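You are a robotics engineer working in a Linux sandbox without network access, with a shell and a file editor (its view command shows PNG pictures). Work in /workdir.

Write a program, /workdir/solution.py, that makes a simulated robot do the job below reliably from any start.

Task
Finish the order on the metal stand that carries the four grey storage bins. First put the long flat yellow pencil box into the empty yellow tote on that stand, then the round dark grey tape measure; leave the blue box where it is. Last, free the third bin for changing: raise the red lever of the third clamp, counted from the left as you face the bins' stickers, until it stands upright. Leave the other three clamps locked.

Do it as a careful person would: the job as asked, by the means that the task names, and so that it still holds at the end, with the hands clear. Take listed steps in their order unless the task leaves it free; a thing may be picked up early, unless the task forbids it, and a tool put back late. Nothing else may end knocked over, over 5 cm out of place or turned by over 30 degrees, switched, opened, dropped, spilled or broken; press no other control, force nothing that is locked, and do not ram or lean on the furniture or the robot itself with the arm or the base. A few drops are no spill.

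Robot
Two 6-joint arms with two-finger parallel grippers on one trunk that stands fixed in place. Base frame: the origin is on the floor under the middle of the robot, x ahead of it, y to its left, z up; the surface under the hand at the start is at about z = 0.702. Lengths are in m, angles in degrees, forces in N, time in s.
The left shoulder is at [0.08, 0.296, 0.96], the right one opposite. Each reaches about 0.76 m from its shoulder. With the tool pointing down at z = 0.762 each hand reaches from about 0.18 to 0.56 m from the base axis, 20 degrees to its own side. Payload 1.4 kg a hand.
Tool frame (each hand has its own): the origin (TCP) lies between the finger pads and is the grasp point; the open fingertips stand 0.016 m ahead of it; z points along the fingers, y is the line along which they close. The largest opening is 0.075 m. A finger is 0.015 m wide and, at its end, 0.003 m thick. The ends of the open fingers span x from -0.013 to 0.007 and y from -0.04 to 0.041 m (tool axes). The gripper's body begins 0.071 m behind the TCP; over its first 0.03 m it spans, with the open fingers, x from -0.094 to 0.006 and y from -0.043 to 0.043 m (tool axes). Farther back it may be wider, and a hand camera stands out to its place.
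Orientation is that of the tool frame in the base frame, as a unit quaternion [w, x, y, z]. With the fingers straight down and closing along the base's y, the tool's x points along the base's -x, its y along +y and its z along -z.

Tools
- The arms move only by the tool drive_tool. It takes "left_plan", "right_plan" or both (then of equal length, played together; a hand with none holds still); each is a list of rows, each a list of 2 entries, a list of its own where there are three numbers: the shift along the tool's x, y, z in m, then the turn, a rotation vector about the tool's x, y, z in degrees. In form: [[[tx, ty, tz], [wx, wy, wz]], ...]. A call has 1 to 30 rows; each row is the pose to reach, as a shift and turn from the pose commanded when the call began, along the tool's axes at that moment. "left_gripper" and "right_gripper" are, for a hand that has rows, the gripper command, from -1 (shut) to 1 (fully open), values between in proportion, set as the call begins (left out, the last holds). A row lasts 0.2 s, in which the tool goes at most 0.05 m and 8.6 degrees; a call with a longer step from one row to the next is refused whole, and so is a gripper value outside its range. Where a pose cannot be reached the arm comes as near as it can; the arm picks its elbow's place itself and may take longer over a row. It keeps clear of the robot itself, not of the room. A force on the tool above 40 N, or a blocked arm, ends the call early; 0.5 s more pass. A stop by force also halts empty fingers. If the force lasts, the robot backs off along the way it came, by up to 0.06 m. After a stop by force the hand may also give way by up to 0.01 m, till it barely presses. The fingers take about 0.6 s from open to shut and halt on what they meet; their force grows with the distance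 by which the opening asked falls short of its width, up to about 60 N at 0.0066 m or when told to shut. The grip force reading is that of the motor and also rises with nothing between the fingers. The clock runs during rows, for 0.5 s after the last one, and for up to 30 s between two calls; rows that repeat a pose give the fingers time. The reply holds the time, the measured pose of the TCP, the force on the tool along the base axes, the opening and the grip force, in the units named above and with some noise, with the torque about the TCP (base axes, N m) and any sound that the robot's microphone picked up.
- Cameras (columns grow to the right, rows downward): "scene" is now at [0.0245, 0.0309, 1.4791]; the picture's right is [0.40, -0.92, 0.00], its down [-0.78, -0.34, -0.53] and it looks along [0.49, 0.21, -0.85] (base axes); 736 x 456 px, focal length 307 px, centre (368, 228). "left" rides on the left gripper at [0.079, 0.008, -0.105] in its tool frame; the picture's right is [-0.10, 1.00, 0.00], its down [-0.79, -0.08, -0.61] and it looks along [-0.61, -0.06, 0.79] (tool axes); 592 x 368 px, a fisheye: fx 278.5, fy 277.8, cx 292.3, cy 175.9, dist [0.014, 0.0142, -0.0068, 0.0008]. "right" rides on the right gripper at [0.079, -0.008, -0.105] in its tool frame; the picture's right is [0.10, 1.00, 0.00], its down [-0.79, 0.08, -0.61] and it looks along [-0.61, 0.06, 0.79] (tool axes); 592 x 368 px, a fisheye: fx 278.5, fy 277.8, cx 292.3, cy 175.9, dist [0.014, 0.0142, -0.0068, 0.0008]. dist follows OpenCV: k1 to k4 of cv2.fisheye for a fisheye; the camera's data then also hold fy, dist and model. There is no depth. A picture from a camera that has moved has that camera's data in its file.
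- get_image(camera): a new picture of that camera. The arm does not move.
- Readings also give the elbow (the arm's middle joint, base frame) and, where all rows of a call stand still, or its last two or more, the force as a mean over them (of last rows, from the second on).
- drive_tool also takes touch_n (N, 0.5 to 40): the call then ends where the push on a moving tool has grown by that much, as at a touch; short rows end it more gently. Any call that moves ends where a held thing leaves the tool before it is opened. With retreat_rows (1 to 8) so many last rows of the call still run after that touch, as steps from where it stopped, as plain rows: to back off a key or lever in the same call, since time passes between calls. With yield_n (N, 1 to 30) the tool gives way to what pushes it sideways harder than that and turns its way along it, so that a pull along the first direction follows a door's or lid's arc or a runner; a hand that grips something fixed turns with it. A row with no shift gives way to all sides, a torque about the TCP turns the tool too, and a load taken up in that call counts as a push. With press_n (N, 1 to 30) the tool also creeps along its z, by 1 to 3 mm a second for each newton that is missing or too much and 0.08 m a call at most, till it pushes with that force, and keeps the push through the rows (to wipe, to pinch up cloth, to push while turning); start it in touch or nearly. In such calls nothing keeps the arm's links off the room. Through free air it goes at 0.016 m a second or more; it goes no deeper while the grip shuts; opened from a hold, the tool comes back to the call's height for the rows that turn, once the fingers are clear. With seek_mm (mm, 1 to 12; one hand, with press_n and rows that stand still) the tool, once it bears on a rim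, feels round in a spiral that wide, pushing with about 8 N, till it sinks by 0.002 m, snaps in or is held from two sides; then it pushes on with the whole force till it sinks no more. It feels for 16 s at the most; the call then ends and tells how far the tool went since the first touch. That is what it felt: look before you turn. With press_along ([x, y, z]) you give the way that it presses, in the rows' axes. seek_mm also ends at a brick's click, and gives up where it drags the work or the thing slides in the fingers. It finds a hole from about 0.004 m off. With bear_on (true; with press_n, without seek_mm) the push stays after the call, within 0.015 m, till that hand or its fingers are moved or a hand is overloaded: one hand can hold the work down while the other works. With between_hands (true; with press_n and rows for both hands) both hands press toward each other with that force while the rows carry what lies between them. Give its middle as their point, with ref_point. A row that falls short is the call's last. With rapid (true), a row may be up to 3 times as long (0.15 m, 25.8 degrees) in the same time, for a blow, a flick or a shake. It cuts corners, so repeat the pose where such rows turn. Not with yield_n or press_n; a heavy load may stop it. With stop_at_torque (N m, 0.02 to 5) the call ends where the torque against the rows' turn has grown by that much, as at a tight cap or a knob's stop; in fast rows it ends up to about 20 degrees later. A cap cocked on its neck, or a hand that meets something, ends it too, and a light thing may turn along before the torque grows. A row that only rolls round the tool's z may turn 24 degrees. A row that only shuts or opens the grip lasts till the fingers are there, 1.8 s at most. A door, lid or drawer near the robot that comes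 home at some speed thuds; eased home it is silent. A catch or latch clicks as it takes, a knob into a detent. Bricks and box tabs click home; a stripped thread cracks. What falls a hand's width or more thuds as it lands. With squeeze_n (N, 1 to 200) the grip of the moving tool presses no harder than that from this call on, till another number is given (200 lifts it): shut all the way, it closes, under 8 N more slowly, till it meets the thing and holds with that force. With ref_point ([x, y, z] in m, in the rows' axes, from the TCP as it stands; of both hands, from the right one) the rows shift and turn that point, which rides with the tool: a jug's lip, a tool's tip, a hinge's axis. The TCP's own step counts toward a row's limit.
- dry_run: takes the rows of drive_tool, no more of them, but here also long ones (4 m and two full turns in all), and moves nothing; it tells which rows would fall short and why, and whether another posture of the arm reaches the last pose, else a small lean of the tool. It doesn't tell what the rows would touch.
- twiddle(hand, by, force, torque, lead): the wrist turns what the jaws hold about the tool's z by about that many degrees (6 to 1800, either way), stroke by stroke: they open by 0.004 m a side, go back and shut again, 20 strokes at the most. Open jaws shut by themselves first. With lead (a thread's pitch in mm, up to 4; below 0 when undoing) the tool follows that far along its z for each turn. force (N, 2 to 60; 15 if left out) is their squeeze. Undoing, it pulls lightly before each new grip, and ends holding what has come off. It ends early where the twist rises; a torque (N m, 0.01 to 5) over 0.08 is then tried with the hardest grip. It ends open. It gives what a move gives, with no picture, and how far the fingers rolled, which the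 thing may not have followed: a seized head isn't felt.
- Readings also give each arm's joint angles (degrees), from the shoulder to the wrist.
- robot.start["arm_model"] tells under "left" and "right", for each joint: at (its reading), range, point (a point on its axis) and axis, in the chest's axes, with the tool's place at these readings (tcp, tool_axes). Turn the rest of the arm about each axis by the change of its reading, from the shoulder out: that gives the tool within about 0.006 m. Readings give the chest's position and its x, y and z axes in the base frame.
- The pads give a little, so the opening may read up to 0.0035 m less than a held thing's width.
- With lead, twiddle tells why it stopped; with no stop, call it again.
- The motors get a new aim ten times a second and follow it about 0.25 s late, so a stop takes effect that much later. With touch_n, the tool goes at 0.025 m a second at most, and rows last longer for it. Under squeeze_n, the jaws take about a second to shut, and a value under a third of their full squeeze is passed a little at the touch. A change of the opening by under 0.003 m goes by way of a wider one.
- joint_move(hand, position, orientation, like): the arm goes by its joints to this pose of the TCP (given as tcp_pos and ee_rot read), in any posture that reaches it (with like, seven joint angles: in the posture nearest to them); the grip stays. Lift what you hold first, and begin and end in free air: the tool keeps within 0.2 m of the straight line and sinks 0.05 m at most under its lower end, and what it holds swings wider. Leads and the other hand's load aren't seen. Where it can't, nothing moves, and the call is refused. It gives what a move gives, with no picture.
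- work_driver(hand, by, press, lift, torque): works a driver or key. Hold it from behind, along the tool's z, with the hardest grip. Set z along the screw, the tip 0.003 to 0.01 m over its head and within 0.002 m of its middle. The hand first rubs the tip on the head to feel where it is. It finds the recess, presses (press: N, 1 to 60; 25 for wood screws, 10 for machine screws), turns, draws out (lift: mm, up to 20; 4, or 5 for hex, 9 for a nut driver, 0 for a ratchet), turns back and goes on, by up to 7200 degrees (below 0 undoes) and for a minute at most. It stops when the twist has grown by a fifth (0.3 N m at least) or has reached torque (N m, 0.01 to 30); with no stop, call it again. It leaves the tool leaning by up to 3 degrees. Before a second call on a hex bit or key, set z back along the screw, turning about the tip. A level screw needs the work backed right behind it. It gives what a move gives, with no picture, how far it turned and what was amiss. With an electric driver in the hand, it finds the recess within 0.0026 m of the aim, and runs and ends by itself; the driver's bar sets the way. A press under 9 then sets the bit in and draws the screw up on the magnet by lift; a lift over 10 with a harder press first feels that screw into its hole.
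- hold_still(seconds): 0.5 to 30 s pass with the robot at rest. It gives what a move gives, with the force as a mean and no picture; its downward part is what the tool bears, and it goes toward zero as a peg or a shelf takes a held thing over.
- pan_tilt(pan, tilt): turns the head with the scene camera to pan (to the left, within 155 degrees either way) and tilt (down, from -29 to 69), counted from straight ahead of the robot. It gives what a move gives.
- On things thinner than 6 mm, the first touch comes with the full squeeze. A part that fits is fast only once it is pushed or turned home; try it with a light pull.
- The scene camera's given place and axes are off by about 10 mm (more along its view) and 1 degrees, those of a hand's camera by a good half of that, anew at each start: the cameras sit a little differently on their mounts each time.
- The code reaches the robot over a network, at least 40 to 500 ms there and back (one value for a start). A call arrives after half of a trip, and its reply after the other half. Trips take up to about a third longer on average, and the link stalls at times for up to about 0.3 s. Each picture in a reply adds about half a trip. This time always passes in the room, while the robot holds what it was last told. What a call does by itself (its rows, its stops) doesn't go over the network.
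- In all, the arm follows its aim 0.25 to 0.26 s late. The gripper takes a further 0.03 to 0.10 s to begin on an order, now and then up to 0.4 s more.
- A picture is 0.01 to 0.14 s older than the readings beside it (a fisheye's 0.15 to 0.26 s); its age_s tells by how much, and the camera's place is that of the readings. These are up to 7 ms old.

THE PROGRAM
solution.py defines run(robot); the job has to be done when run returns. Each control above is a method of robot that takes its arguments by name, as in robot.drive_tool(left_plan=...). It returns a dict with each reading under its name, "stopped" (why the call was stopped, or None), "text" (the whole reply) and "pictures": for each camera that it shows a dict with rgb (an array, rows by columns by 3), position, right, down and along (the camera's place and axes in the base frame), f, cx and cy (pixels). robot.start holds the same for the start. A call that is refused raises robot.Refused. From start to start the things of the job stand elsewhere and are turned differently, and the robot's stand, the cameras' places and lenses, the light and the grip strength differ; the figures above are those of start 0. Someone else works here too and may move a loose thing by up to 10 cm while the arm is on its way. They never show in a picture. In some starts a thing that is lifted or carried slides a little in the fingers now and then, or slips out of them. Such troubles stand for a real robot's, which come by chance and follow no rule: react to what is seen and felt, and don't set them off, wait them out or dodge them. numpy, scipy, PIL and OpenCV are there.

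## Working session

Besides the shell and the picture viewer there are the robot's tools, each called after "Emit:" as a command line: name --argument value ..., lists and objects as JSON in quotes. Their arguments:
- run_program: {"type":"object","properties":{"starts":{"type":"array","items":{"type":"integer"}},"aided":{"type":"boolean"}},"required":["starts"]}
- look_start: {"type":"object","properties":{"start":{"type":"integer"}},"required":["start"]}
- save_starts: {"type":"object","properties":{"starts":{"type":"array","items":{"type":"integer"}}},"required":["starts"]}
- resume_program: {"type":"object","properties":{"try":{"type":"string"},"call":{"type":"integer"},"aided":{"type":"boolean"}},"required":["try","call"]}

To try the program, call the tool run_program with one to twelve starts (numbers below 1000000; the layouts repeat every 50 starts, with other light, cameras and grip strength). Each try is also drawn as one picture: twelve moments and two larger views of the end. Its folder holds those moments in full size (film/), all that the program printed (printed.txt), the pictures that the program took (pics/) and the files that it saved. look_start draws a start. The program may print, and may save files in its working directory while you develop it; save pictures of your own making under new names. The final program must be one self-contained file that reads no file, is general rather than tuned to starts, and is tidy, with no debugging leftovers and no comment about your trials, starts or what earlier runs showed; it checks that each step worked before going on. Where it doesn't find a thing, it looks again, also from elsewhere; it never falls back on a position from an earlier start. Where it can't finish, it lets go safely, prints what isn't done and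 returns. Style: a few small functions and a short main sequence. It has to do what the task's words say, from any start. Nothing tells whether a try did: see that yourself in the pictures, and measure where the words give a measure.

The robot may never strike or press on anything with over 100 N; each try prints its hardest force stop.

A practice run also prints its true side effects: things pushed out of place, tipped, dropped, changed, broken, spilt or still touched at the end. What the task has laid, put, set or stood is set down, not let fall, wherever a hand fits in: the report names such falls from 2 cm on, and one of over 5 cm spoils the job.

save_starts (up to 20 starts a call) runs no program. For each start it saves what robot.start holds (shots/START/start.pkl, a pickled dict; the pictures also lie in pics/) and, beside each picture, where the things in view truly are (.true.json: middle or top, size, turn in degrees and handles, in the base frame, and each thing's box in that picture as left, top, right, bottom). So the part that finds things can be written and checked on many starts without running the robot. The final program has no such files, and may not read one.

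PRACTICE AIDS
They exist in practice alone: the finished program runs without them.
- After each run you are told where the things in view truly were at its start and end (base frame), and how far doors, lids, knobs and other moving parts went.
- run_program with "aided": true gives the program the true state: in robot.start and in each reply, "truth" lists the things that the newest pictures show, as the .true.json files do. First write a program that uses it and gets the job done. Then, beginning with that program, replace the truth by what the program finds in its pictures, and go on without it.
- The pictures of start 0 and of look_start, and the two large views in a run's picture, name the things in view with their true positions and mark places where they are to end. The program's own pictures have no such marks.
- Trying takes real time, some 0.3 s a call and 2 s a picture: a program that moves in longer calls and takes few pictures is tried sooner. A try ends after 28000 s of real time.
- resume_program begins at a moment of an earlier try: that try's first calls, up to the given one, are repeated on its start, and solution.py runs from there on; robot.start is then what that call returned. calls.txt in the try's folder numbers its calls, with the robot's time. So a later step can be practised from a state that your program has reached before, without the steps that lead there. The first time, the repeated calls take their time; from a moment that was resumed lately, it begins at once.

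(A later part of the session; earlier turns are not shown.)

Emit:
run_program --starts '[102,105,110,111,113,119,121,127,135,138]' --aided false

```text
start 102: the program ran to its end; ended at 359 s after 231 calls; force stops 1, the hardest at 40 N; side effects: none; picture: runs/031_start102/film.png
truly, at the start (base frame, m): pencil box middle [0.615, -0.345, 0.714], turned 162.0 degrees; spare tote middle [0.536, 0.115, 0.822], turned 37.0 degrees; tape measure middle [0.495, -0.181, 0.735], turned 75.0 degrees; third clamp lever middle [0.69, -0.122, 0.743], turned to -0.0 degrees (shut 0.0, open 100.0); stationery box middle [0.52, -0.494, 0.724], turned -90.0 degrees; second clamp lever middle [0.69, 0.354, 0.743], turned to -0.0 degrees (shut 0.0, open 100.0); fourth clamp lever middle [0.69, -0.606, 0.743], turned to -0.0 degrees (shut 0.0, open 100.0)
truly, at the end (base frame, m): pencil box middle [0.537, 0.091, 0.718], turned -41.0 degrees; spare tote middle [0.536, 0.115, 0.822], turned 37.0 degrees; tape measure middle [0.527, 0.204, 0.739], turned 79.0 degrees; third clamp lever middle [0.773, -0.122, 0.787], turned to 99.2 degrees (shut 0.0, open 100.0)
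truly, parts that move: third clamp lever turns from 0 (shut) to 100 (open) degrees: -0 at the start, -0 to 99.2 on the way, 99.2 at the end; second clamp lever turns from 0 (shut) to 100 (open) degrees: -0 at the start, -0 to -0 on the way, -0 at the end; fourth clamp lever turns from 0 (shut) to 100 (open) degrees: -0 at the start, -0 to -0 on the way, -0 at the end; third clamp plunger slides from -1 (shut) to 24 (open) mm: 0.4 at the start, 0.3 to 21.7 on the way, 21.7 at the end; third clamp tip slides from 0 (shut) to 5 (open) mm: 2 at the start, -0 to 2.1 on the way, -0 at the end; fourth clamp plunger slides from -1 (shut) to 24 (open) mm: 0.4 at the start, 0.4 to 0.4 on the way, 0.4 at the end; fourth clamp tip slides from 0 (shut) to 5 (open) mm: 2 at the start, 2 to 2 on the way, 2 at the end; second clamp tip slides from 0 (shut) to 5 (open) mm: 2 at the start, 2 to 2 on the way, 2 at the end
Setback: stopped in row 1 (left hand): the force on the tool passed its limit at 40 N (the readings are from after the stop); the commanded pose is now the measured one
The job is done.

start 105: the program ran to its end; ended at 254 s after 177 calls; force stops 0; side effects: none; picture: runs/031_start105/film.png
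truly, at the start (base frame, m): pencil box middle [0.568, -0.192, 0.714], turned 160.0 degrees; spare tote middle [0.542, 0.342, 0.822], turned 67.0 degrees; tape measure middle [0.437, -0.052, 0.735], turned -170.0 degrees; third clamp lever middle [0.64, -0.022, 0.743], turned to -0.0 degrees (shut 0.0, open 100.0); stationery box middle [0.51, -0.32, 0.724], turned -90.0 degrees; fourth clamp lever middle [0.64, -0.506, 0.743], turned to -0.0 degrees (shut 0.0, open 100.0); fourth clamp plunger middle [0.747, -0.506, 0.73], slid to 0.0004 (shut -0.001, open 0.024); third clamp plunger middle [0.747, -0.022, 0.73], slid to 0.0004 (shut -0.001, open 0.024)
truly, at the end (base frame, m): pencil box middle [0.531, 0.328, 0.718], turned 170.0 degrees; spare tote middle [0.542, 0.342, 0.822], turned 67.0 degrees; tape measure middle [0.487, 0.414, 0.739], turned -56.0 degrees; third clamp lever middle [0.723, -0.022, 0.787], turned to 99.2 degrees (shut 0.0, open 100.0)
truly, parts that move: third clamp lever turns from 0 (shut) to 100 (open) degrees: -0 at the start, -0 to 99.2 on the way, 99.2 at the end; fourth clamp lever turns from 0 (shut) to 100 (open) degrees: -0 at the start, -0 to -0 on the way, -0 at the end; fourth clamp plunger slides from -1 (shut) to 24 (open) mm: 0.4 at the start, 0.4 to 0.4 on the way, 0.4 at the end; third clamp plunger slides from -1 (shut) to 24 (open) mm: 0.4 at the start, 0.4 to 21.7 on the way, 21.7 at the end; third clamp tip slides from 0 (shut) to 5 (open) mm: 2 at the start, -0 to 2 on the way, -0 at the end; fourth clamp tip slides from 0 (shut) to 5 (open) mm: 2 at the start, 2 to 2 on the way, 2 at the end
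The job is done.

start 110: the program ran to its end; ended at 293 s after 203 calls; force stops 0; side effects: none; picture: runs/031_start110/film.png
truly, at the start (base frame, m): pencil box middle [0.494, -0.314, 0.714], turned 23.0 degrees; spare tote middle [0.562, 0.13, 0.822], turned -13.0 degrees; tape measure middle [0.447, -0.157, 0.735], turned -14.0 degrees; third clamp lever middle [0.64, -0.072, 0.743], turned to -0.0 degrees (shut 0.0, open 100.0); stationery box middle [0.47, -0.464, 0.724], turned -90.0 degrees; second clamp lever middle [0.64, 0.404, 0.743], turned to -0.0 degrees (shut 0.0, open 100.0); fourth clamp lever middle [0.64, -0.556, 0.743], turned to -0.0 degrees (shut 0.0, open 100.0)
truly, at the end (base frame, m): pencil box middle [0.535, 0.119, 0.718], turned -85.0 degrees; spare tote middle [0.563, 0.131, 0.822], turned -12.0 degrees; tape measure middle [0.615, 0.175, 0.739], turned 49.0 degrees; third clamp lever middle [0.723, -0.072, 0.787], turned to 99.3 degrees (shut 0.0, open 100.0); stationery box middle [0.47, -0.464, 0.724], turned -90.0 degrees
truly, parts that move: third clamp lever turns from 0 (shut) to 100 (open) degrees: -0 at the start, -0 to 99.3 on the way, 99.3 at the end; second clamp lever turns from 0 (shut) to 100 (open) degrees: -0 at the start, -0 to -0 on the way, -0 at the end; fourth clamp lever turns from 0 (shut) to 100 (open) degrees: -0 at the start, -0 to -0 on the way, -0 at the end; fourth clamp plunger slides from -1 (shut) to 24 (open) mm: 0.4 at the start, 0.4 to 0.4 on the way, 0.4 at the end; fourth clamp tip slides from 0 (shut) to 5 (open) mm: 2 at the start, 2 to 2 on the way, 2 at the end; third clamp plunger slides from -1 (shut) to 24 (open) mm: 0.4 at the start, 0.4 to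 21.8 on the way, 21.8 at the end; third clamp tip slides from 0 (shut) to 5 (open) mm: 2 at the start, -0 to 2 on the way, -0 at the end
The job is done.

start 111: the program ran to its end; ended at 302 s after 204 calls; force stops 0; side effects: none; picture: runs/031_start111/film.png
truly, at the start (base frame, m): pencil box middle [0.557, -0.208, 0.714], turned -96.0 degrees; spare tote middle [0.551, 0.175, 0.822], turned 54.0 degrees; tape measure middle [0.447, -0.138, 0.735], turned 167.0 degrees; third clamp lever middle [0.64, -0.072, 0.743], turned to -0.0 degrees (shut 0.0, open 100.0); stationery box middle [0.555, -0.37, 0.724], turned -90.0 degrees; fourth clamp lever middle [0.64, -0.556, 0.743], turned to -0.0 degrees (shut 0.0, open 100.0); second clamp lever middle [0.64, 0.404, 0.743], turned to -0.0 degrees (shut 0.0, open 100.0); third clamp plunger middle [0.747, -0.072, 0.73], slid to 0.0004 (shut -0.001, open 0.024)
truly, at the end (base frame, m): pencil box middle [0.568, 0.156, 0.718], turned -18.0 degrees; spare tote middle [0.551, 0.175, 0.822], turned 54.0 degrees; tape measure middle [0.487, 0.27, 0.739], turned -79.0 degrees; third clamp lever middle [0.723, -0.072, 0.787], turned to 99.2 degrees (shut 0.0, open 100.0)
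truly, parts that move: third clamp lever turns from 0 (shut) to 100 (open) degrees: -0 at the start, -0 to 99.2 on the way, 99.2 at the end; fourth clamp lever turns from 0 (shut) to 100 (open) degrees: -0 at the start, -0 to -0 on the way, -0 at the end; second clamp lever turns from 0 (shut) to 100 (open) degrees: -0 at the start, -0 to -0 on the way, -0 at the end; third clamp plunger slides from -1 (shut) to 24 (open) mm: 0.4 at the start, 0.4 to 21.8 on the way, 21.8 at the end; third clamp tip slides from 0 (shut) to 5 (open) mm: 2 at the start, 0 to 2.1 on the way, -0 at the end; fourth clamp plunger slides from -1 (shut) to 24 (open) mm: 0.4 at the start, 0.4 to 0.4 on the way, 0.4 at the end; fourth clamp tip slides from 0 (shut) to 5 (open) mm: 2 at the start, 2 to 2 on the way, 2 at the end
Setback: the pencil box slipped out of the fingers
The job is done.

start 113: the program ran to its end; ended at 255 s after 172 calls; force stops 0; side effects: none; picture: runs/031_start113/film.png
truly, at the start (base frame, m): pencil box middle [0.524, -0.172, 0.714], turned -162.0 degrees; spare tote middle [0.527, 0.299, 0.822], turned 57.0 degrees; tape measure middle [0.394, -0.057, 0.735], turned -70.0 degrees; third clamp lever middle [0.64, -0.072, 0.743], turned to -0.0 degrees (shut 0.0, open 100.0); stationery box middle [0.47, -0.315, 0.724], turned -90.0 degrees; fourth clamp lever middle [0.64, -0.556, 0.743], turned to -0.0 degrees (shut 0.0, open 100.0); third clamp plunger middle [0.747, -0.072, 0.73], slid to 0.0004 (shut -0.001, open 0.024)
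truly, at the end (base frame, m): pencil box middle [0.542, 0.27, 0.718], turned 160.0 degrees; spare tote middle [0.527, 0.299, 0.822], turned 57.0 degrees; tape measure middle [0.487, 0.358, 0.739], turned -51.0 degrees; third clamp lever middle [0.723, -0.072, 0.788], turned to 99.1 degrees (shut 0.0, open 100.0)
truly, parts that move: third clamp lever turns from 0 (shut) to 100 (open) degrees: -0 at the start, -0 to 99.1 on the way, 99.1 at the end; fourth clamp lever turns from 0 (shut) to 100 (open) degrees: -0 at the start, -0 to -0 on the way, -0 at the end; third clamp plunger slides from -1 (shut) to 24 (open) mm: 0.4 at the start, 0.4 to 21.7 on the way, 21.7 at the end; third clamp tip slides from 0 (shut) to 5 (open) mm: 2 at the start, -0 to 2.1 on the way, -0 at the end; fourth clamp plunger slides from -1 (shut) to 24 (open) mm: 0.4 at the start, 0.4 to 0.4 on the way, 0.4 at the end
The job is done.

start 119: the program ran to its end; ended at 351 s after 232 calls; force stops 0; side effects: none; picture: runs/031_start119/film.png
truly, at the start (base frame, m): pencil box middle [0.461, -0.089, 0.714], turned -122.0 degrees; spare tote middle [0.589, 0.165, 0.822], turned 93.0 degrees; tape measure middle [0.625, -0.027, 0.735], turned 138.0 degrees; third clamp lever middle [0.69, -0.072, 0.743], turned to -0.0 degrees (shut 0.0, open 100.0); stationery box middle [0.52, -0.279, 0.724], turned -90.0 degrees; second clamp lever middle [0.69, 0.404, 0.743], turned to -0.0 degrees (shut 0.0, open 100.0); second clamp tip middle [0.841, 0.404, 0.73], slid to 0.002 (shut 0.0, open 0.005); fourth clamp lever middle [0.69, -0.556, 0.743], turned to -0.0 degrees (shut 0.0, open 100.0)
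truly, at the end (base frame, m): pencil box middle [0.58, 0.182, 0.718], turned -13.0 degrees; spare tote middle [0.589, 0.165, 0.822], turned 93.0 degrees; tape measure middle [0.509, 0.109, 0.739], turned 62.0 degrees; third clamp lever middle [0.773, -0.072, 0.787], turned to 99.2 degrees (shut 0.0, open 100.0)
truly, parts that move: third clamp lever turns from 0 (shut) to 100 (open) degrees: -0 at the start, -0 to 99.2 on the way, 99.2 at the end; second clamp lever turns from 0 (shut) to 100 (open) degrees: -0 at the start, -0 to -0 on the way, -0 at the end; second clamp tip slides from 0 (shut) to 5 (open) mm: 2 at the start, 2 to 2 on the way, 2 at the end; fourth clamp lever turns from 0 (shut) to 100 (open) degrees: -0 at the start, -0 to -0 on the way, -0 at the end; second clamp plunger slides from -1 (shut) to 24 (open) mm: 0.4 at the start, 0.4 to 0.4 on the way, 0.4 at the end; third clamp plunger slides from -1 (shut) to 24 (open) mm: 0.4 at the start, 0.4 to 21.7 on the way, 21.7 at the end; third clamp tip slides from 0 (shut) to 5 (open) mm: 2 at the start, -0 to 2 on the way, -0 at the end
Setback: the fingers did not get round the pencil box
Setback: the pencil box slipped out of the fingers
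The job is done.

start 121: the program ran to its end; ended at 323 s after 214 calls; force stops 0; side effects: none; picture: runs/031_start121/film.png
truly, at the start (base frame, m): pencil box middle [0.611, -0.2, 0.714], turned -180.0 degrees; spare tote middle [0.62, 0.143, 0.822], turned -88.0 degrees; tape measure middle [0.478, -0.103, 0.735], turned 111.0 degrees; third clamp lever middle [0.69, -0.072, 0.743], turned to -0.0 degrees (shut 0.0, open 100.0); stationery box middle [0.603, -0.37, 0.724], turned -90.0 degrees; fourth clamp lever middle [0.69, -0.556, 0.743], turned to -0.0 degrees (shut 0.0, open 100.0); second clamp lever middle [0.69, 0.404, 0.743], turned to -0.0 degrees (shut 0.0, open 100.0)
truly, at the end (base frame, m): pencil box middle [0.642, 0.153, 0.718], turned 165.0 degrees; spare tote middle [0.62, 0.143, 0.822], turned -88.0 degrees; tape measure middle [0.518, 0.103, 0.739], turned 59.0 degrees; third clamp lever middle [0.773, -0.072, 0.787], turned to 99.4 degrees (shut 0.0, open 100.0)
truly, parts that move: third clamp lever turns from 0 (shut) to 100 (open) degrees: -0 at the start, -0 to 99.4 on the way, 99.4 at the end; fourth clamp lever turns from 0 (shut) to 100 (open) degrees: -0 at the start, -0 to -0 on the way, -0 at the end; second clamp lever turns from 0 (shut) to 100 (open) degrees: -0 at the start, -0 to -0 on the way, -0 at the end; third clamp plunger slides from -1 (shut) to 24 (open) mm: 0.4 at the start, 0.3 to 21.8 on the way, 21.8 at the end; third clamp tip slides from 0 (shut) to 5 (open) mm: 2 at the start, -0 to 2.1 on the way, -0 at the end; fourth clamp plunger slides from -1 (shut) to 24 (open) mm: 0.4 at the start, 0.4 to 0.4 on the way, 0.4 at the end; fourth clamp tip slides from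 0 (shut) to 5 (open) mm: 2 at the start, 2 to 2 on the way, 2 at the end; second clamp plunger slides from -1 (shut) to 24 (open) mm: 0.4 at the start, 0.4 to 0.4 on the way, 0.4 at the end
The job is done.

start 127: the program ran to its end; ended at 242 s after 140 calls; force stops 0; side effects: none; picture: runs/031_start127/film.png
truly, at the start (base frame, m): pencil box middle [0.564, -0.139, 0.714], turned -98.0 degrees; spare tote middle [0.514, 0.206, 0.822], turned -180.0 degrees; tape measure middle [0.454, -0.074, 0.735], turned 19.0 degrees; third clamp lever middle [0.69, -0.072, 0.743], turned to -0.0 degrees (shut 0.0, open 100.0); stationery box middle [0.52, -0.332, 0.724], turned -90.0 degrees; fourth clamp lever middle [0.69, -0.556, 0.743], turned to -0.0 degrees (shut 0.0, open 100.0)
truly, at the end (base frame, m): pencil box middle [0.494, 0.172, 0.718], turned 90.0 degrees; spare tote middle [0.514, 0.206, 0.822], turned -180.0 degrees; tape measure middle [0.544, 0.309, 0.739], turned 60.0 degrees; third clamp lever middle [0.773, -0.072, 0.787], turned to 99.3 degrees (shut 0.0, open 100.0)
truly, parts that move: third clamp lever turns from 0 (shut) to 100 (open) degrees: -0 at the start, -0 to 99.3 on the way, 99.3 at the end; fourth clamp lever turns from 0 (shut) to 100 (open) degrees: -0 at the start, -0 to -0 on the way, -0 at the end; third clamp plunger slides from -1 (shut) to 24 (open) mm: 0.4 at the start, 0.3 to 21.8 on the way, 21.8 at the end; third clamp tip slides from 0 (shut) to 5 (open) mm: 2 at the start, -0 to 2.1 on the way, -0 at the end
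The job is done.

start 135: the program ran to its end; ended at 321 s after 218 calls; force stops 0; side effects: none; picture: runs/031_start135/film.png
truly, at the start (base frame, m): pencil box middle [0.599, -0.062, 0.714], turned 179.0 degrees; spare tote middle [0.617, 0.15, 0.822], turned 96.0 degrees; tape measure middle [0.488, -0.138, 0.735], turned 167.0 degrees; third clamp lever middle [0.69, -0.022, 0.743], turned to -0.0 degrees (shut 0.0, open 100.0); stationery box middle [0.52, -0.267, 0.724], turned -90.0 degrees; fourth clamp lever middle [0.69, -0.506, 0.743], turned to -0.0 degrees (shut 0.0, open 100.0); second clamp lever middle [0.69, 0.454, 0.743], turned to -0.0 degrees (shut 0.0, open 100.0)
truly, at the end (base frame, m): pencil box middle [0.626, 0.162, 0.718], turned 169.0 degrees; spare tote middle [0.617, 0.15, 0.822], turned 96.0 degrees; tape measure middle [0.518, 0.102, 0.739], turned -114.0 degrees; third clamp lever middle [0.773, -0.022, 0.788], turned to 99.1 degrees (shut 0.0, open 100.0)
truly, parts that move: third clamp lever turns from 0 (shut) to 100 (open) degrees: -0 at the start, -0 to 99.1 on the way, 99.1 at the end; fourth clamp lever turns from 0 (shut) to 100 (open) degrees: -0 at the start, -0 to -0 on the way, -0 at the end; second clamp lever turns from 0 (shut) to 100 (open) degrees: -0 at the start, -0 to -0 on the way, -0 at the end; third clamp plunger slides from -1 (shut) to 24 (open) mm: 0.4 at the start, 0.4 to 21.7 on the way, 21.7 at the end; third clamp tip slides from 0 (shut) to 5 (open) mm: 2 at the start, -0 to 2 on the way, -0 at the end; fourth clamp plunger slides from -1 (shut) to 24 (open) mm: 0.4 at the start, 0.4 to 0.4 on the way, 0.4 at the end; fourth clamp tip slides from 0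 (shut) to 5 (open) mm: 2 at the start, 2 to 2 on the way, 2 at the end; second clamp plunger slides from -1 (shut) to 24 (open) mm: 0.4 at the start, 0.4 to 0.4 on the way, 0.4 at the end
The job is done.

start 138: the program ran to its end; ended at 351 s after 206 calls; force stops 0; side effects: none; picture: runs/031_start138/film.png
truly, at the start (base frame, m): pencil box middle [0.573, -0.133, 0.714], turned 93.0 degrees; spare tote middle [0.52, 0.254, 0.822], turned -90.0 degrees; tape measure middle [0.529, 0.065, 0.735], turned -63.0 degrees; third clamp lever middle [0.64, -0.072, 0.743], turned to -0.0 degrees (shut 0.0, open 100.0); stationery box middle [0.47, -0.276, 0.724], turned -90.0 degrees; fourth clamp lever middle [0.64, -0.556, 0.743], turned to -0.0 degrees (shut 0.0, open 100.0)
truly, at the end (base frame, m): pencil box middle [0.537, 0.234, 0.718], turned 14.0 degrees; spare tote middle [0.52, 0.254, 0.822], turned -90.0 degrees; tape measure middle [0.458, 0.281, 0.739], turned -15.0 degrees; third clamp lever middle [0.723, -0.072, 0.787], turned to 99.1 degrees (shut 0.0, open 100.0)
truly, parts that move: third clamp lever turns from 0 (shut) to 100 (open) degrees: -0 at the start, -0 to 99.1 on the way, 99.1 at the end; fourth clamp lever turns from 0 (shut) to 100 (open) degrees: -0 at the start, -0 to -0 on the way, -0 at the end; third clamp tip slides from 0 (shut) to 5 (open) mm: 2 at the start, -0 to 2.1 on the way, -0 at the end; third clamp plunger slides from -1 (shut) to 24 (open) mm: 0.4 at the start, 0.3 to 21.7 on the way, 21.7 at the end; fourth clamp plunger slides from -1 (shut) to 24 (open) mm: 0.4 at the start, 0.4 to 0.4 on the way, 0.4 at the end; fourth clamp tip slides from 0 (shut) to 5 (open) mm: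 2 at the start, 2 to 2 on the way, 2 at the end
Setback: the pencil box slipped out of the fingers
The job is done.
```

```bash
cd /workdir/runs/031_start102 && ls; head -3 calls.txt; grep -n -i -B14 -A6 "stop\|limit" calls.txt | cut -c1-260 | head -60; tail -50 calls.txt | cut -c1-200
```

```text
calls.txt
film
film.png
pics
printed.txt
solution.py
1 4.4 s drive_tool
2 5.2 s joint_move
3 9.1 s drive_tool
182 283.3 s drive_tool
183 284.2 s drive_tool
184 285.1 s drive_tool
185 285.2 s get_image
186 286.4 s drive_tool
187 288.3 s drive_tool
188 289.1 s drive_tool
189 291.4 s drive_tool
190 293.2 s drive_tool
191 294.4 s pan_tilt
192 294.5 s get_image
193 299.6 s drive_tool
194 300.7 s pan_tilt
195 300.8 s get_image
196 304.0 s drive_tool
197 305.6 s drive_tool
198 306.5 s drive_tool
199 307.3 s drive_tool
200 308.2 s drive_tool
201 309.0 s drive_tool
202 309.8 s drive_tool
203 310.7 s drive_tool
204 311.5 s drive_tool
205 312.6 s drive_tool
206 314.5 s drive_tool
207 314.6 s get_image
208 321.6 s drive_tool
209 322.4 s joint_move
210 323.6 s pan_tilt
211 323.7 s get_image
212 325.0 s pan_tilt
213 325.2 s get_image
214 326.8 s pan_tilt
215 326.9 s get_image
216 328.2 s pan_tilt
217 328.4 s get_image
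218 331.3 s drive_tool
219 337.4 s drive_tool
220 337.5 s get_image
221 340.2 s drive_tool
222 341.0 s drive_tool
223 343.7 s drive_tool
224 344.5 s drive_tool
225 345.4 s drive_tool
226 346.2 s drive_tool
227 349.1 s drive_tool
228 351.0 s drive_tool
229 351.1 s get_image
230 358.1 s drive_tool
231 358.9 s joint_move
```

View /workdir/runs/031_start102/film.png

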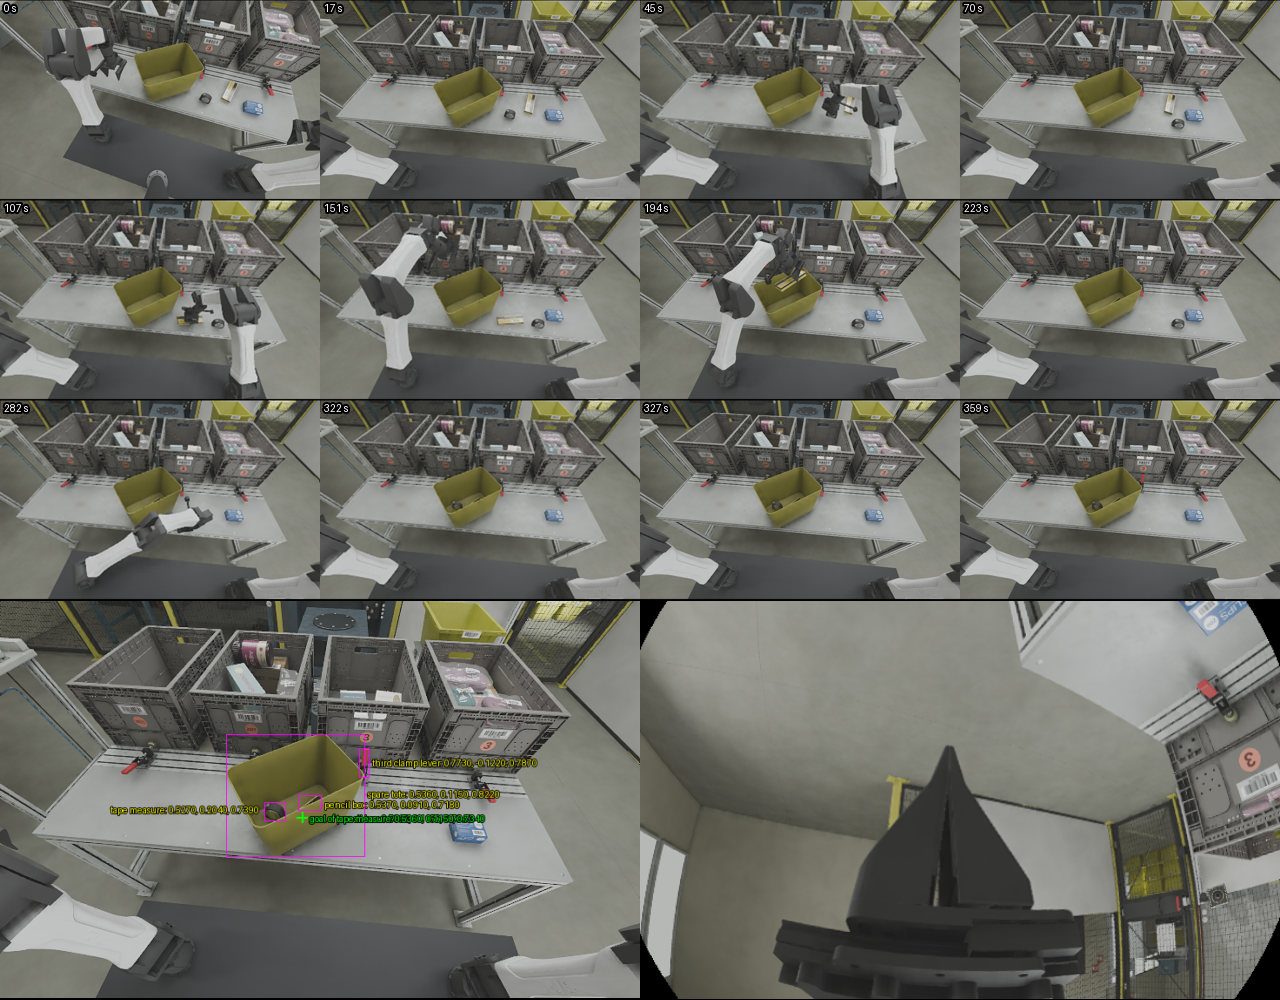

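Emit:
run_program --starts '[40,41,42,43,44,45,46,47,48,49]' --aided false

```text
start 40: the program ran to its end; ended at 263 s after 145 calls; force stops 0; side effects: none; picture: runs/032_start40/film.png
truly, at the start (base frame, m): pencil box middle [0.575, -0.305, 0.714], turned 91.0 degrees; spare tote middle [0.474, 0.129, 0.822], turned 88.0 degrees; tape measure middle [0.464, -0.172, 0.735], turned 2.0 degrees; third clamp lever middle [0.64, -0.072, 0.743], turned to -0.0 degrees (shut 0.0, open 100.0); stationery box middle [0.47, -0.435, 0.724], turned -90.0 degrees; second clamp lever middle [0.64, 0.404, 0.743], turned to -0.0 degrees (shut 0.0, open 100.0); fourth clamp lever middle [0.64, -0.556, 0.743], turned to -0.0 degrees (shut 0.0, open 100.0); third clamp plunger middle [0.747, -0.072, 0.73], slid to 0.0004 (shut -0.001, open 0.024)
truly, at the end (base frame, m): pencil box middle [0.491, 0.1, 0.718], turned 17.0 degrees; spare tote middle [0.474, 0.129, 0.822], turned 88.0 degrees; tape measure middle [0.394, 0.18, 0.739], turned 149.0 degrees; third clamp lever middle [0.723, -0.072, 0.787], turned to 99.2 degrees (shut 0.0, open 100.0)
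truly, parts that move: third clamp lever turns from 0 (shut) to 100 (open) degrees: -0 at the start, -0 to 99.2 on the way, 99.2 at the end; second clamp lever turns from 0 (shut) to 100 (open) degrees: -0 at the start, -0 to -0 on the way, -0 at the end; fourth clamp lever turns from 0 (shut) to 100 (open) degrees: -0 at the start, -0 to -0 on the way, -0 at the end; third clamp plunger slides from -1 (shut) to 24 (open) mm: 0.4 at the start, 0.4 to 21.7 on the way, 21.7 at the end; fourth clamp plunger slides from -1 (shut) to 24 (open) mm: 0.4 at the start, 0.4 to 0.4 on the way, 0.4 at the end; third clamp tip slides from 0 (shut) to 5 (open) mm: 2 at the start, -0 to 2 on the way, -0 at the end; fourth clamp tip slides from 0 (shut) to 5 (open) mm: 2 at the start, 2 to 2 on the way, 2 at the end; second clamp plunger slides from -1 (shut) to 24 (open) mm: 0.4 at the start, 0.4 to 0.4 on the way, 0.4 at the end
The job is done.

start 41: the program ran to its end; ended at 680 s after 371 calls; force stops 1, the hardest at 40 N; side effects: pencil box broken; picture: runs/032_start41/film.png
truly, at the start (base frame, m): pencil box middle [0.397, -0.218, 0.714], turned -156.0 degrees; spare tote middle [0.471, 0.105, 0.822], turned -81.0 degrees; tape measure middle [0.377, -0.101, 0.735], turned 58.0 degrees; third clamp lever middle [0.59, -0.072, 0.743], turned to -0.0 degrees (shut 0.0, open 100.0); stationery box middle [0.372, -0.37, 0.724], turned -90.0 degrees; second clamp lever middle [0.59, 0.404, 0.743], turned to -0.0 degrees (shut 0.0, open 100.0); fourth clamp lever middle [0.59, -0.556, 0.743], turned to -0.0 degrees (shut 0.0, open 100.0); second clamp plunger middle [0.697, 0.404, 0.73], slid to 0.0004 (shut -0.001, open 0.024); second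 clamp tip middle [0.741, 0.404, 0.73], slid to 0.002 (shut 0.0, open 0.005); third clamp plunger middle [0.697, -0.072, 0.73], slid to 0.0004 (shut -0.001, open 0.024); fourth clamp plunger middle [0.697, -0.556, 0.73], slid to 0.0004 (shut -0.001, open 0.024); third clamp tip middle [0.741, -0.072, 0.73], slid to 0.002 (shut 0.0, open 0.005)
truly, at the end (base frame, m): pencil box middle [0.506, -0.227, 0.714], turned -176.0 degrees; spare tote middle [0.471, 0.105, 0.822], turned -81.0 degrees; tape measure middle [0.377, -0.101, 0.735], turned 58.0 degrees; third clamp lever middle [0.59, -0.072, 0.743], turned to -0.0 degrees (shut 0.0, open 100.0)
truly, parts that move: third clamp lever turns from 0 (shut) to 100 (open) degrees: -0 at the start, -0 to -0 on the way, -0 at the end; second clamp lever turns from 0 (shut) to 100 (open) degrees: -0 at the start, -0 to -0 on the way, -0 at the end; fourth clamp lever turns from 0 (shut) to 100 (open) degrees: -0 at the start, -0 to -0 on the way, -0 at the end; second clamp plunger slides from -1 (shut) to 24 (open) mm: 0.4 at the start, 0.4 to 0.4 on the way, 0.4 at the end; second clamp tip slides from 0 (shut) to 5 (open) mm: 2 at the start, 2 to 2 on the way, 2 at the end; third clamp plunger slides from -1 (shut) to 24 (open) mm: 0.4 at the start, 0.4 to 0.4 on the way, 0.4 at the end; fourth clamp plunger slides from -1 (shut) to 24 (open) mm: 0.4 at the start, 0.4 to 0.4 on the way, 0.4 at the end; third clamp tip slides from 0 (shut) to 5 (open) mm: 2 at the start, 2 to 2 on the way, 2 at the end
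Setback: no good grip on the pencil box
Setback: the fingers did not get round the pencil box
Setback: the fingers did not get round the pencil box
Setback: the fingers did not get round the pencil box
Setback: the fingers did not get round the pencil box
Setback: the pencil box does not lie as it was seen
Setback: the fingers did not get round the pencil box
Setback: the fingers did not get round the pencil box
Setback: the fingers did not get round the pencil box
Setback: stopped in row 4 (right hand): the force on the tool passed its limit at 40 N (the readings are from after the stop); the commanded pose is now the measured one
Setback: the fingers did not get round the pencil box
Setback: the fingers did not get round the pencil box
Setback: the fingers did not get round the pencil box
Setback: the fingers did not get round the pencil box
Setback: the fingers did not get round the pencil box
Not done: put the pencil box into the tote; put the tape measure into the tote; raise the third clamp's lever

start 42: the program ran to its end; ended at 275 s after 172 calls; force stops 0; side effects: none; picture: runs/032_start42/film.png
truly, at the start (base frame, m): pencil box middle [0.503, -0.191, 0.714], turned 88.0 degrees; spare tote middle [0.475, 0.168, 0.822], turned -180.0 degrees; tape measure middle [0.368, -0.212, 0.735], turned -64.0 degrees; third clamp lever middle [0.64, -0.122, 0.743], turned to -0.0 degrees (shut 0.0, open 100.0); stationery box middle [0.425, -0.42, 0.724], turned -90.0 degrees; fourth clamp lever middle [0.64, -0.606, 0.743], turned to -0.0 degrees (shut 0.0, open 100.0); third clamp plunger middle [0.747, -0.122, 0.73], slid to 0.0004 (shut -0.001, open 0.024)
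truly, at the end (base frame, m): pencil box middle [0.471, 0.155, 0.718], turned -76.0 degrees; spare tote middle [0.475, 0.168, 0.822], turned -180.0 degrees; tape measure middle [0.519, 0.268, 0.739], turned 58.0 degrees; third clamp lever middle [0.723, -0.122, 0.787], turned to 99.2 degrees (shut 0.0, open 100.0)
truly, parts that move: third clamp lever turns from 0 (shut) to 100 (open) degrees: -0 at the start, -0 to 99.2 on the way, 99.2 at the end; fourth clamp lever turns from 0 (shut) to 100 (open) degrees: -0 at the start, -0 to -0 on the way, -0 at the end; third clamp plunger slides from -1 (shut) to 24 (open) mm: 0.4 at the start, 0.4 to 21.8 on the way, 21.8 at the end; third clamp tip slides from 0 (shut) to 5 (open) mm: 2 at the start, -0 to 2 on the way, -0 at the end
The job is done.

start 43: the program ran to its end; ended at 262 s after 168 calls; force stops 0; side effects: none; picture: runs/032_start43/film.png
truly, at the start (base frame, m): pencil box middle [0.44, -0.257, 0.714], turned -157.0 degrees; spare tote middle [0.544, 0.211, 0.822], turned 71.0 degrees; tape measure middle [0.386, -0.105, 0.735], turned 124.0 degrees; third clamp lever middle [0.64, -0.122, 0.743], turned to -0.0 degrees (shut 0.0, open 100.0); stationery box middle [0.408, -0.42, 0.724], turned -90.0 degrees; second clamp lever middle [0.64, 0.354, 0.743], turned to -0.0 degrees (shut 0.0, open 100.0); fourth clamp lever middle [0.64, -0.606, 0.743], turned to -0.0 degrees (shut 0.0, open 100.0); third clamp plunger middle [0.747, -0.122, 0.73], slid to 0.0004 (shut -0.001, open 0.024)
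truly, at the end (base frame, m): pencil box middle [0.555, 0.188, 0.718], turned 171.0 degrees; spare tote middle [0.544, 0.211, 0.822], turned 71.0 degrees; tape measure middle [0.488, 0.279, 0.739], turned 127.0 degrees; third clamp lever middle [0.723, -0.122, 0.787], turned to 99.3 degrees (shut 0.0, open 100.0); stationery box middle [0.408, -0.42, 0.724], turned -90.0 degrees
truly, parts that move: third clamp lever turns from 0 (shut) to 100 (open) degrees: -0 at the start, -0 to 99.3 on the way, 99.3 at the end; second clamp lever turns from 0 (shut) to 100 (open) degrees: -0 at the start, -0 to -0 on the way, -0 at the end; fourth clamp lever turns from 0 (shut) to 100 (open) degrees: -0 at the start, -0 to -0 on the way, -0 at the end; third clamp plunger slides from -1 (shut) to 24 (open) mm: 0.4 at the start, 0.4 to 21.8 on the way, 21.8 at the end; third clamp tip slides from 0 (shut) to 5 (open) mm: 2 at the start, -0 to 2 on the way, -0 at the end
The job is done.

start 44: the program ran to its end; ended at 58 s after 48 calls; force stops 0; side effects: none; picture: runs/032_start44/film.png
truly, at the start (base frame, m): pencil box middle [0.349, -0.465, 0.714], turned 109.0 degrees; spare tote middle [0.556, -0.099, 0.822], turned -23.0 degrees; tape measure middle [0.3, -0.245, 0.735], turned 76.0 degrees; third clamp lever middle [0.436, -0.468, 0.743], turned to -0.0 degrees (shut 0.0, open 100.0); stationery box middle [0.167, -0.498, 0.724], turned -135.0 degrees; third clamp plunger middle [0.512, -0.544, 0.73], slid to 0.0004 (shut -0.001, open 0.024); third clamp tip middle [0.544, -0.575, 0.73], slid to 0.002 (shut 0.0, open 0.005)
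truly, at the end (base frame, m): pencil box middle [0.349, -0.465, 0.714], turned 109.0 degrees; spare tote middle [0.556, -0.099, 0.822], turned -23.0 degrees; tape measure middle [0.3, -0.245, 0.735], turned 76.0 degrees; third clamp lever middle [0.436, -0.468, 0.743], turned to -0.0 degrees (shut 0.0, open 100.0); stationery box middle [0.167, -0.498, 0.724], turned -135.0 degrees; fourth clamp lever middle [0.095, -0.81, 0.743], turned to -0.0 degrees (shut 0.0, open 100.0); fourth clamp plunger middle [0.17, -0.886, 0.73], slid to 0.0004 (shut -0.001, open 0.024); fourth clamp tip middle [0.202, -0.917, 0.73], slid to 0.002 (shut 0.0, open 0.005)
truly, parts that move: third clamp lever turns from 0 (shut) to 100 (open) degrees: -0 at the start, -0 to -0 on the way, -0 at the end; third clamp plunger slides from -1 (shut) to 24 (open) mm: 0.4 at the start, 0.4 to 0.4 on the way, 0.4 at the end; third clamp tip slides from 0 (shut) to 5 (open) mm: 2 at the start, 2 to 2 on the way, 2 at the end; fourth clamp lever turns from 0 (shut) to 100 (open) degrees: -0 at the start, -0 to -0 on the way, -0 at the end; fourth clamp plunger slides from -1 (shut) to 24 (open) mm: 0.4 at the start, 0.4 to 0.4 on the way, 0.4 at the end; fourth clamp tip slides from 0 (shut) to 5 (open) mm: 2 at the start, 2 to 2 on the way, 2 at the end
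Setback: the row of clamps is not in sight
Setback: the row of clamps is not in sight
Setback: the row of clamps is not in sight
Not done: find the stand's clamps; put the pencil box into the tote; put the tape measure into the tote; raise the third clamp's lever

start 45: the program ran to its end; ended at 231 s after 137 calls; force stops 0; side effects: none; picture: runs/032_start45/film.png
truly, at the start (base frame, m): pencil box middle [0.347, -0.3, 0.714], turned -16.0 degrees; spare tote middle [0.491, 0.13, 0.822], turned 8.0 degrees; tape measure middle [0.353, -0.122, 0.735], turned -82.0 degrees; third clamp lever middle [0.59, -0.122, 0.743], turned to -0.0 degrees (shut 0.0, open 100.0); stationery box middle [0.379, -0.42, 0.724], turned -90.0 degrees; second clamp lever middle [0.59, 0.354, 0.743], turned to -0.0 degrees (shut 0.0, open 100.0); second clamp plunger middle [0.697, 0.354, 0.73], slid to 0.0004 (shut -0.001, open 0.024); second clamp tip middle [0.741, 0.354, 0.73], slid to 0.002 (shut 0.0, open 0.005); third clamp plunger middle [0.697, -0.122, 0.73], slid to 0.0004 (shut -0.001, open 0.024); fourth clamp lever middle [0.59, -0.606, 0.743], turned to -0.0 degrees (shut 0.0, open 100.0); third clamp tip middle [0.741, -0.122, 0.73], slid to 0.002 (shut 0.0, open 0.005)
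truly, at the end (base frame, m): pencil box middle [0.479, 0.104, 0.718], turned -66.0 degrees; spare tote middle [0.491, 0.13, 0.822], turned 8.0 degrees; tape measure middle [0.513, 0.21, 0.739], turned 70.0 degrees; third clamp lever middle [0.673, -0.122, 0.787], turned to 99.2 degrees (shut 0.0, open 100.0); stationery box middle [0.379, -0.42, 0.724], turned -90.0 degrees
truly, parts that move: third clamp lever turns from 0 (shut) to 100 (open) degrees: -0 at the start, -0 to 99.2 on the way, 99.2 at the end; second clamp lever turns from 0 (shut) to 100 (open) degrees: -0 at the start, -0 to -0 on the way, -0 at the end; second clamp plunger slides from -1 (shut) to 24 (open) mm: 0.4 at the start, 0.4 to 0.4 on the way, 0.4 at the end; second clamp tip slides from 0 (shut) to 5 (open) mm: 2 at the start, 2 to 2 on the way, 2 at the end; third clamp plunger slides from -1 (shut) to 24 (open) mm: 0.4 at the start, 0.3 to 21.7 on the way, 21.7 at the end; fourth clamp lever turns from 0 (shut) to 100 (open) degrees: -0 at the start, -0 to -0 on the way, -0 at the end; third clamp tip slides from 0 (shut) to 5 (open) mm: 2 at the start, 0 to 2.1 on the way, -0 at the end; fourth clamp plunger slides from -1 (shut) to 24 (open) mm: 0.4 at the start, 0.4 to 0.4 on the way, 0.4 at the end
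Setback: the tape measure slipped out of the fingers
The job is done.

start 46: the program ran to its end; ended at 264 s after 150 calls; force stops 1, the hardest at 40 N; side effects: none; picture: runs/032_start46/film.png
truly, at the start (base frame, m): pencil box middle [0.383, -0.164, 0.714], turned 6.0 degrees; spare tote middle [0.501, 0.243, 0.822], turned -109.0 degrees; tape measure middle [0.31, 0.021, 0.735], turned 168.0 degrees; third clamp lever middle [0.59, -0.072, 0.743], turned to -0.0 degrees (shut 0.0, open 100.0); stationery box middle [0.42, -0.333, 0.724], turned -90.0 degrees; fourth clamp lever middle [0.59, -0.556, 0.743], turned to -0.0 degrees (shut 0.0, open 100.0); third clamp plunger middle [0.697, -0.072, 0.73], slid to 0.0004 (shut -0.001, open 0.024); fourth clamp plunger middle [0.697, -0.556, 0.73], slid to 0.0004 (shut -0.001, open 0.024); third clamp tip middle [0.741, -0.072, 0.73], slid to 0.002 (shut 0.0, open 0.005)
truly, at the end (base frame, m): pencil box middle [0.514, 0.218, 0.718], turned -5.0 degrees; spare tote middle [0.501, 0.243, 0.822], turned -109.0 degrees; tape measure middle [0.438, 0.292, 0.739], turned 143.0 degrees; third clamp lever middle [0.673, -0.072, 0.787], turned to 99.2 degrees (shut 0.0, open 100.0)
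truly, parts that move: third clamp lever turns from 0 (shut) to 100 (open) degrees: -0 at the start, -0 to 99.2 on the way, 99.2 at the end; fourth clamp lever turns from 0 (shut) to 100 (open) degrees: -0 at the start, -0 to -0 on the way, -0 at the end; third clamp plunger slides from -1 (shut) to 24 (open) mm: 0.4 at the start, 0.4 to 21.7 on the way, 21.7 at the end; fourth clamp plunger slides from -1 (shut) to 24 (open) mm: 0.4 at the start, 0.4 to 0.4 on the way, 0.4 at the end; third clamp tip slides from 0 (shut) to 5 (open) mm: 2 at the start, -0 to 2 on the way, -0 at the end
Setback: stopped in row 1 (left hand): the force on the tool passed its limit at 40 N (the readings are from after the stop); the commanded pose is now the measured one
Setback: the fingers did not get round the pencil box
The job is done.

start 47: the program ran to its end; ended at 269 s after 186 calls; force stops 0; side effects: none; picture: runs/032_start47/film.png
truly, at the start (base frame, m): pencil box middle [0.611, -0.267, 0.714], turned 174.0 degrees; spare tote middle [0.51, 0.21, 0.822], turned 179.0 degrees; tape measure middle [0.525, -0.152, 0.735], turned -102.0 degrees; third clamp lever middle [0.69, -0.022, 0.743], turned to -0.0 degrees (shut 0.0, open 100.0); stationery box middle [0.52, -0.395, 0.724], turned -90.0 degrees
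truly, at the end (base frame, m): pencil box middle [0.494, 0.189, 0.718], turned -75.0 degrees; spare tote middle [0.51, 0.21, 0.822], turned 179.0 degrees; tape measure middle [0.541, 0.294, 0.739], turned -121.0 degrees; third clamp lever middle [0.773, -0.022, 0.787], turned to 99.2 degrees (shut 0.0, open 100.0)
truly, parts that move: third clamp lever turns from 0 (shut) to 100 (open) degrees: -0 at the start, -0 to 99.2 on the way, 99.2 at the end; fourth clamp lever turns from 0 (shut) to 100 (open) degrees: -0 at the start, -0 to -0 on the way, -0 at the end; fourth clamp plunger slides from -1 (shut) to 24 (open) mm: 0.4 at the start, 0.4 to 0.4 on the way, 0.4 at the end; third clamp plunger slides from -1 (shut) to 24 (open) mm: 0.4 at the start, 0.3 to 21.8 on the way, 21.8 at the end; fourth clamp tip slides from 0 (shut) to 5 (open) mm: 2 at the start, 2 to 2 on the way, 2 at the end; third clamp tip slides from 0 (shut) to 5 (open) mm: 2 at the start, -0 to 2.1 on the way, -0 at the end
The job is done.

start 48: the program ran to its end; ended at 172 s after 109 calls; force stops 0; side effects: none; picture: runs/032_start48/film.png
truly, at the start (base frame, m): pencil box middle [0.411, -0.367, 0.714], turned -175.0 degrees; spare tote middle [0.448, 0.081, 0.822], turned -32.0 degrees; tape measure middle [0.395, -0.245, 0.735], turned 156.0 degrees; third clamp lever middle [0.59, -0.072, 0.743], turned to -0.0 degrees (shut 0.0, open 100.0); stationery box middle [0.42, -0.471, 0.724], turned -90.0 degrees; second clamp lever middle [0.59, 0.404, 0.743], turned to -0.0 degrees (shut 0.0, open 100.0); fourth clamp lever middle [0.59, -0.556, 0.743], turned to -0.0 degrees (shut 0.0, open 100.0); second clamp plunger middle [0.697, 0.404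, 0.73], slid to 0.0004 (shut -0.001, open 0.024); second clamp tip middle [0.741, 0.404, 0.73], slid to 0.002 (shut 0.0, open 0.005); fourth clamp plunger middle [0.697, -0.556, 0.73], slid to 0.0004 (shut -0.001, open 0.024); third clamp tip middle [0.741, -0.072, 0.73], slid to 0.002 (shut 0.0, open 0.005)
truly, at the end (base frame, m): pencil box middle [0.477, 0.084, 0.718], turned -106.0 degrees; spare tote middle [0.448, 0.081, 0.822], turned -32.0 degrees; tape measure middle [0.436, -0.037, 0.739], turned -61.0 degrees; third clamp lever middle [0.673, -0.072, 0.787], turned to 99.3 degrees (shut 0.0, open 100.0); stationery box middle [0.42, -0.471, 0.724], turned -90.0 degrees
truly, parts that move: third clamp lever turns from 0 (shut) to 100 (open) degrees: -0 at the start, -0 to 99.3 on the way, 99.3 at the end; second clamp lever turns from 0 (shut) to 100 (open) degrees: -0 at the start, -0 to -0 on the way, -0 at the end; fourth clamp lever turns from 0 (shut) to 100 (open) degrees: -0 at the start, -0 to -0 on the way, -0 at the end; second clamp plunger slides from -1 (shut) to 24 (open) mm: 0.4 at the start, 0.4 to 0.4 on the way, 0.4 at the end; second clamp tip slides from 0 (shut) to 5 (open) mm: 2 at the start, 2 to 2 on the way, 2 at the end; fourth clamp plunger slides from -1 (shut) to 24 (open) mm: 0.4 at the start, 0.4 to 0.4 on the way, 0.4 at the end; third clamp tip slides from 0 (shut) to 5 (open) mm: 2 at the start, -0 to 2.1 on the way, -0 at the end; fourth clamp tip slides from 0 (shut) to 5 (open) mm: 2 at the start, 2 to 2 on the way, 2 at the end
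The job is done.

start 49: the program ran to its end; ended at 169 s after 111 calls; force stops 0; side effects: none; picture: runs/032_start49/film.png
truly, at the start (base frame, m): pencil box middle [0.38, -0.262, 0.714], turned 87.0 degrees; spare tote middle [0.427, 0.097, 0.822], turned -154.0 degrees; tape measure middle [0.467, -0.224, 0.735], turned 168.0 degrees; third clamp lever middle [0.59, -0.072, 0.743], turned to -0.0 degrees (shut 0.0, open 100.0); stationery box middle [0.42, -0.458, 0.724], turned -90.0 degrees; fourth clamp lever middle [0.59, -0.556, 0.743], turned to -0.0 degrees (shut 0.0, open 100.0); fourth clamp plunger middle [0.697, -0.556, 0.73], slid to 0.0004 (shut -0.001, open 0.024); third clamp tip middle [0.741, -0.072, 0.73], slid to 0.002 (shut 0.0, open 0.005)
truly, at the end (base frame, m): pencil box middle [0.424, 0.062, 0.718], turned 132.0 degrees; spare tote middle [0.427, 0.097, 0.822], turned -154.0 degrees; tape measure middle [0.423, 0.164, 0.739], turned -96.0 degrees; third clamp lever middle [0.673, -0.072, 0.788], turned to 99.1 degrees (shut 0.0, open 100.0); stationery box middle [0.42, -0.458, 0.724], turned -90.0 degrees
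truly, parts that move: third clamp lever turns from 0 (shut) to 100 (open) degrees: -0 at the start, -0 to 99.1 on the way, 99.1 at the end; fourth clamp lever turns from 0 (shut) to 100 (open) degrees: -0 at the start, -0 to -0 on the way, -0 at the end; fourth clamp plunger slides from -1 (shut) to 24 (open) mm: 0.4 at the start, 0.4 to 0.4 on the way, 0.4 at the end; third clamp tip slides from 0 (shut) to 5 (open) mm: 2 at the start, -0 to 2.1 on the way, -0 at the end; second clamp lever turns from 0 (shut) to 100 (open) degrees: -0 at the start, -0 to -0 on the way, -0 at the end; second clamp plunger slides from -1 (shut) to 24 (open) mm: 0.4 at the start, 0.4 to 0.4 on the way, 0.4 at the end; fourth clamp tip slides from 0 (shut) to 5 (open) mm: 2 at the start, 2 to 2 on the way, 2 at the end; third clamp plunger slides from -1 (shut) to 24 (open) mm: 0.4 at the start, 0.3 to 21.7 on the way, 21.7 at the end
The job is done.
```

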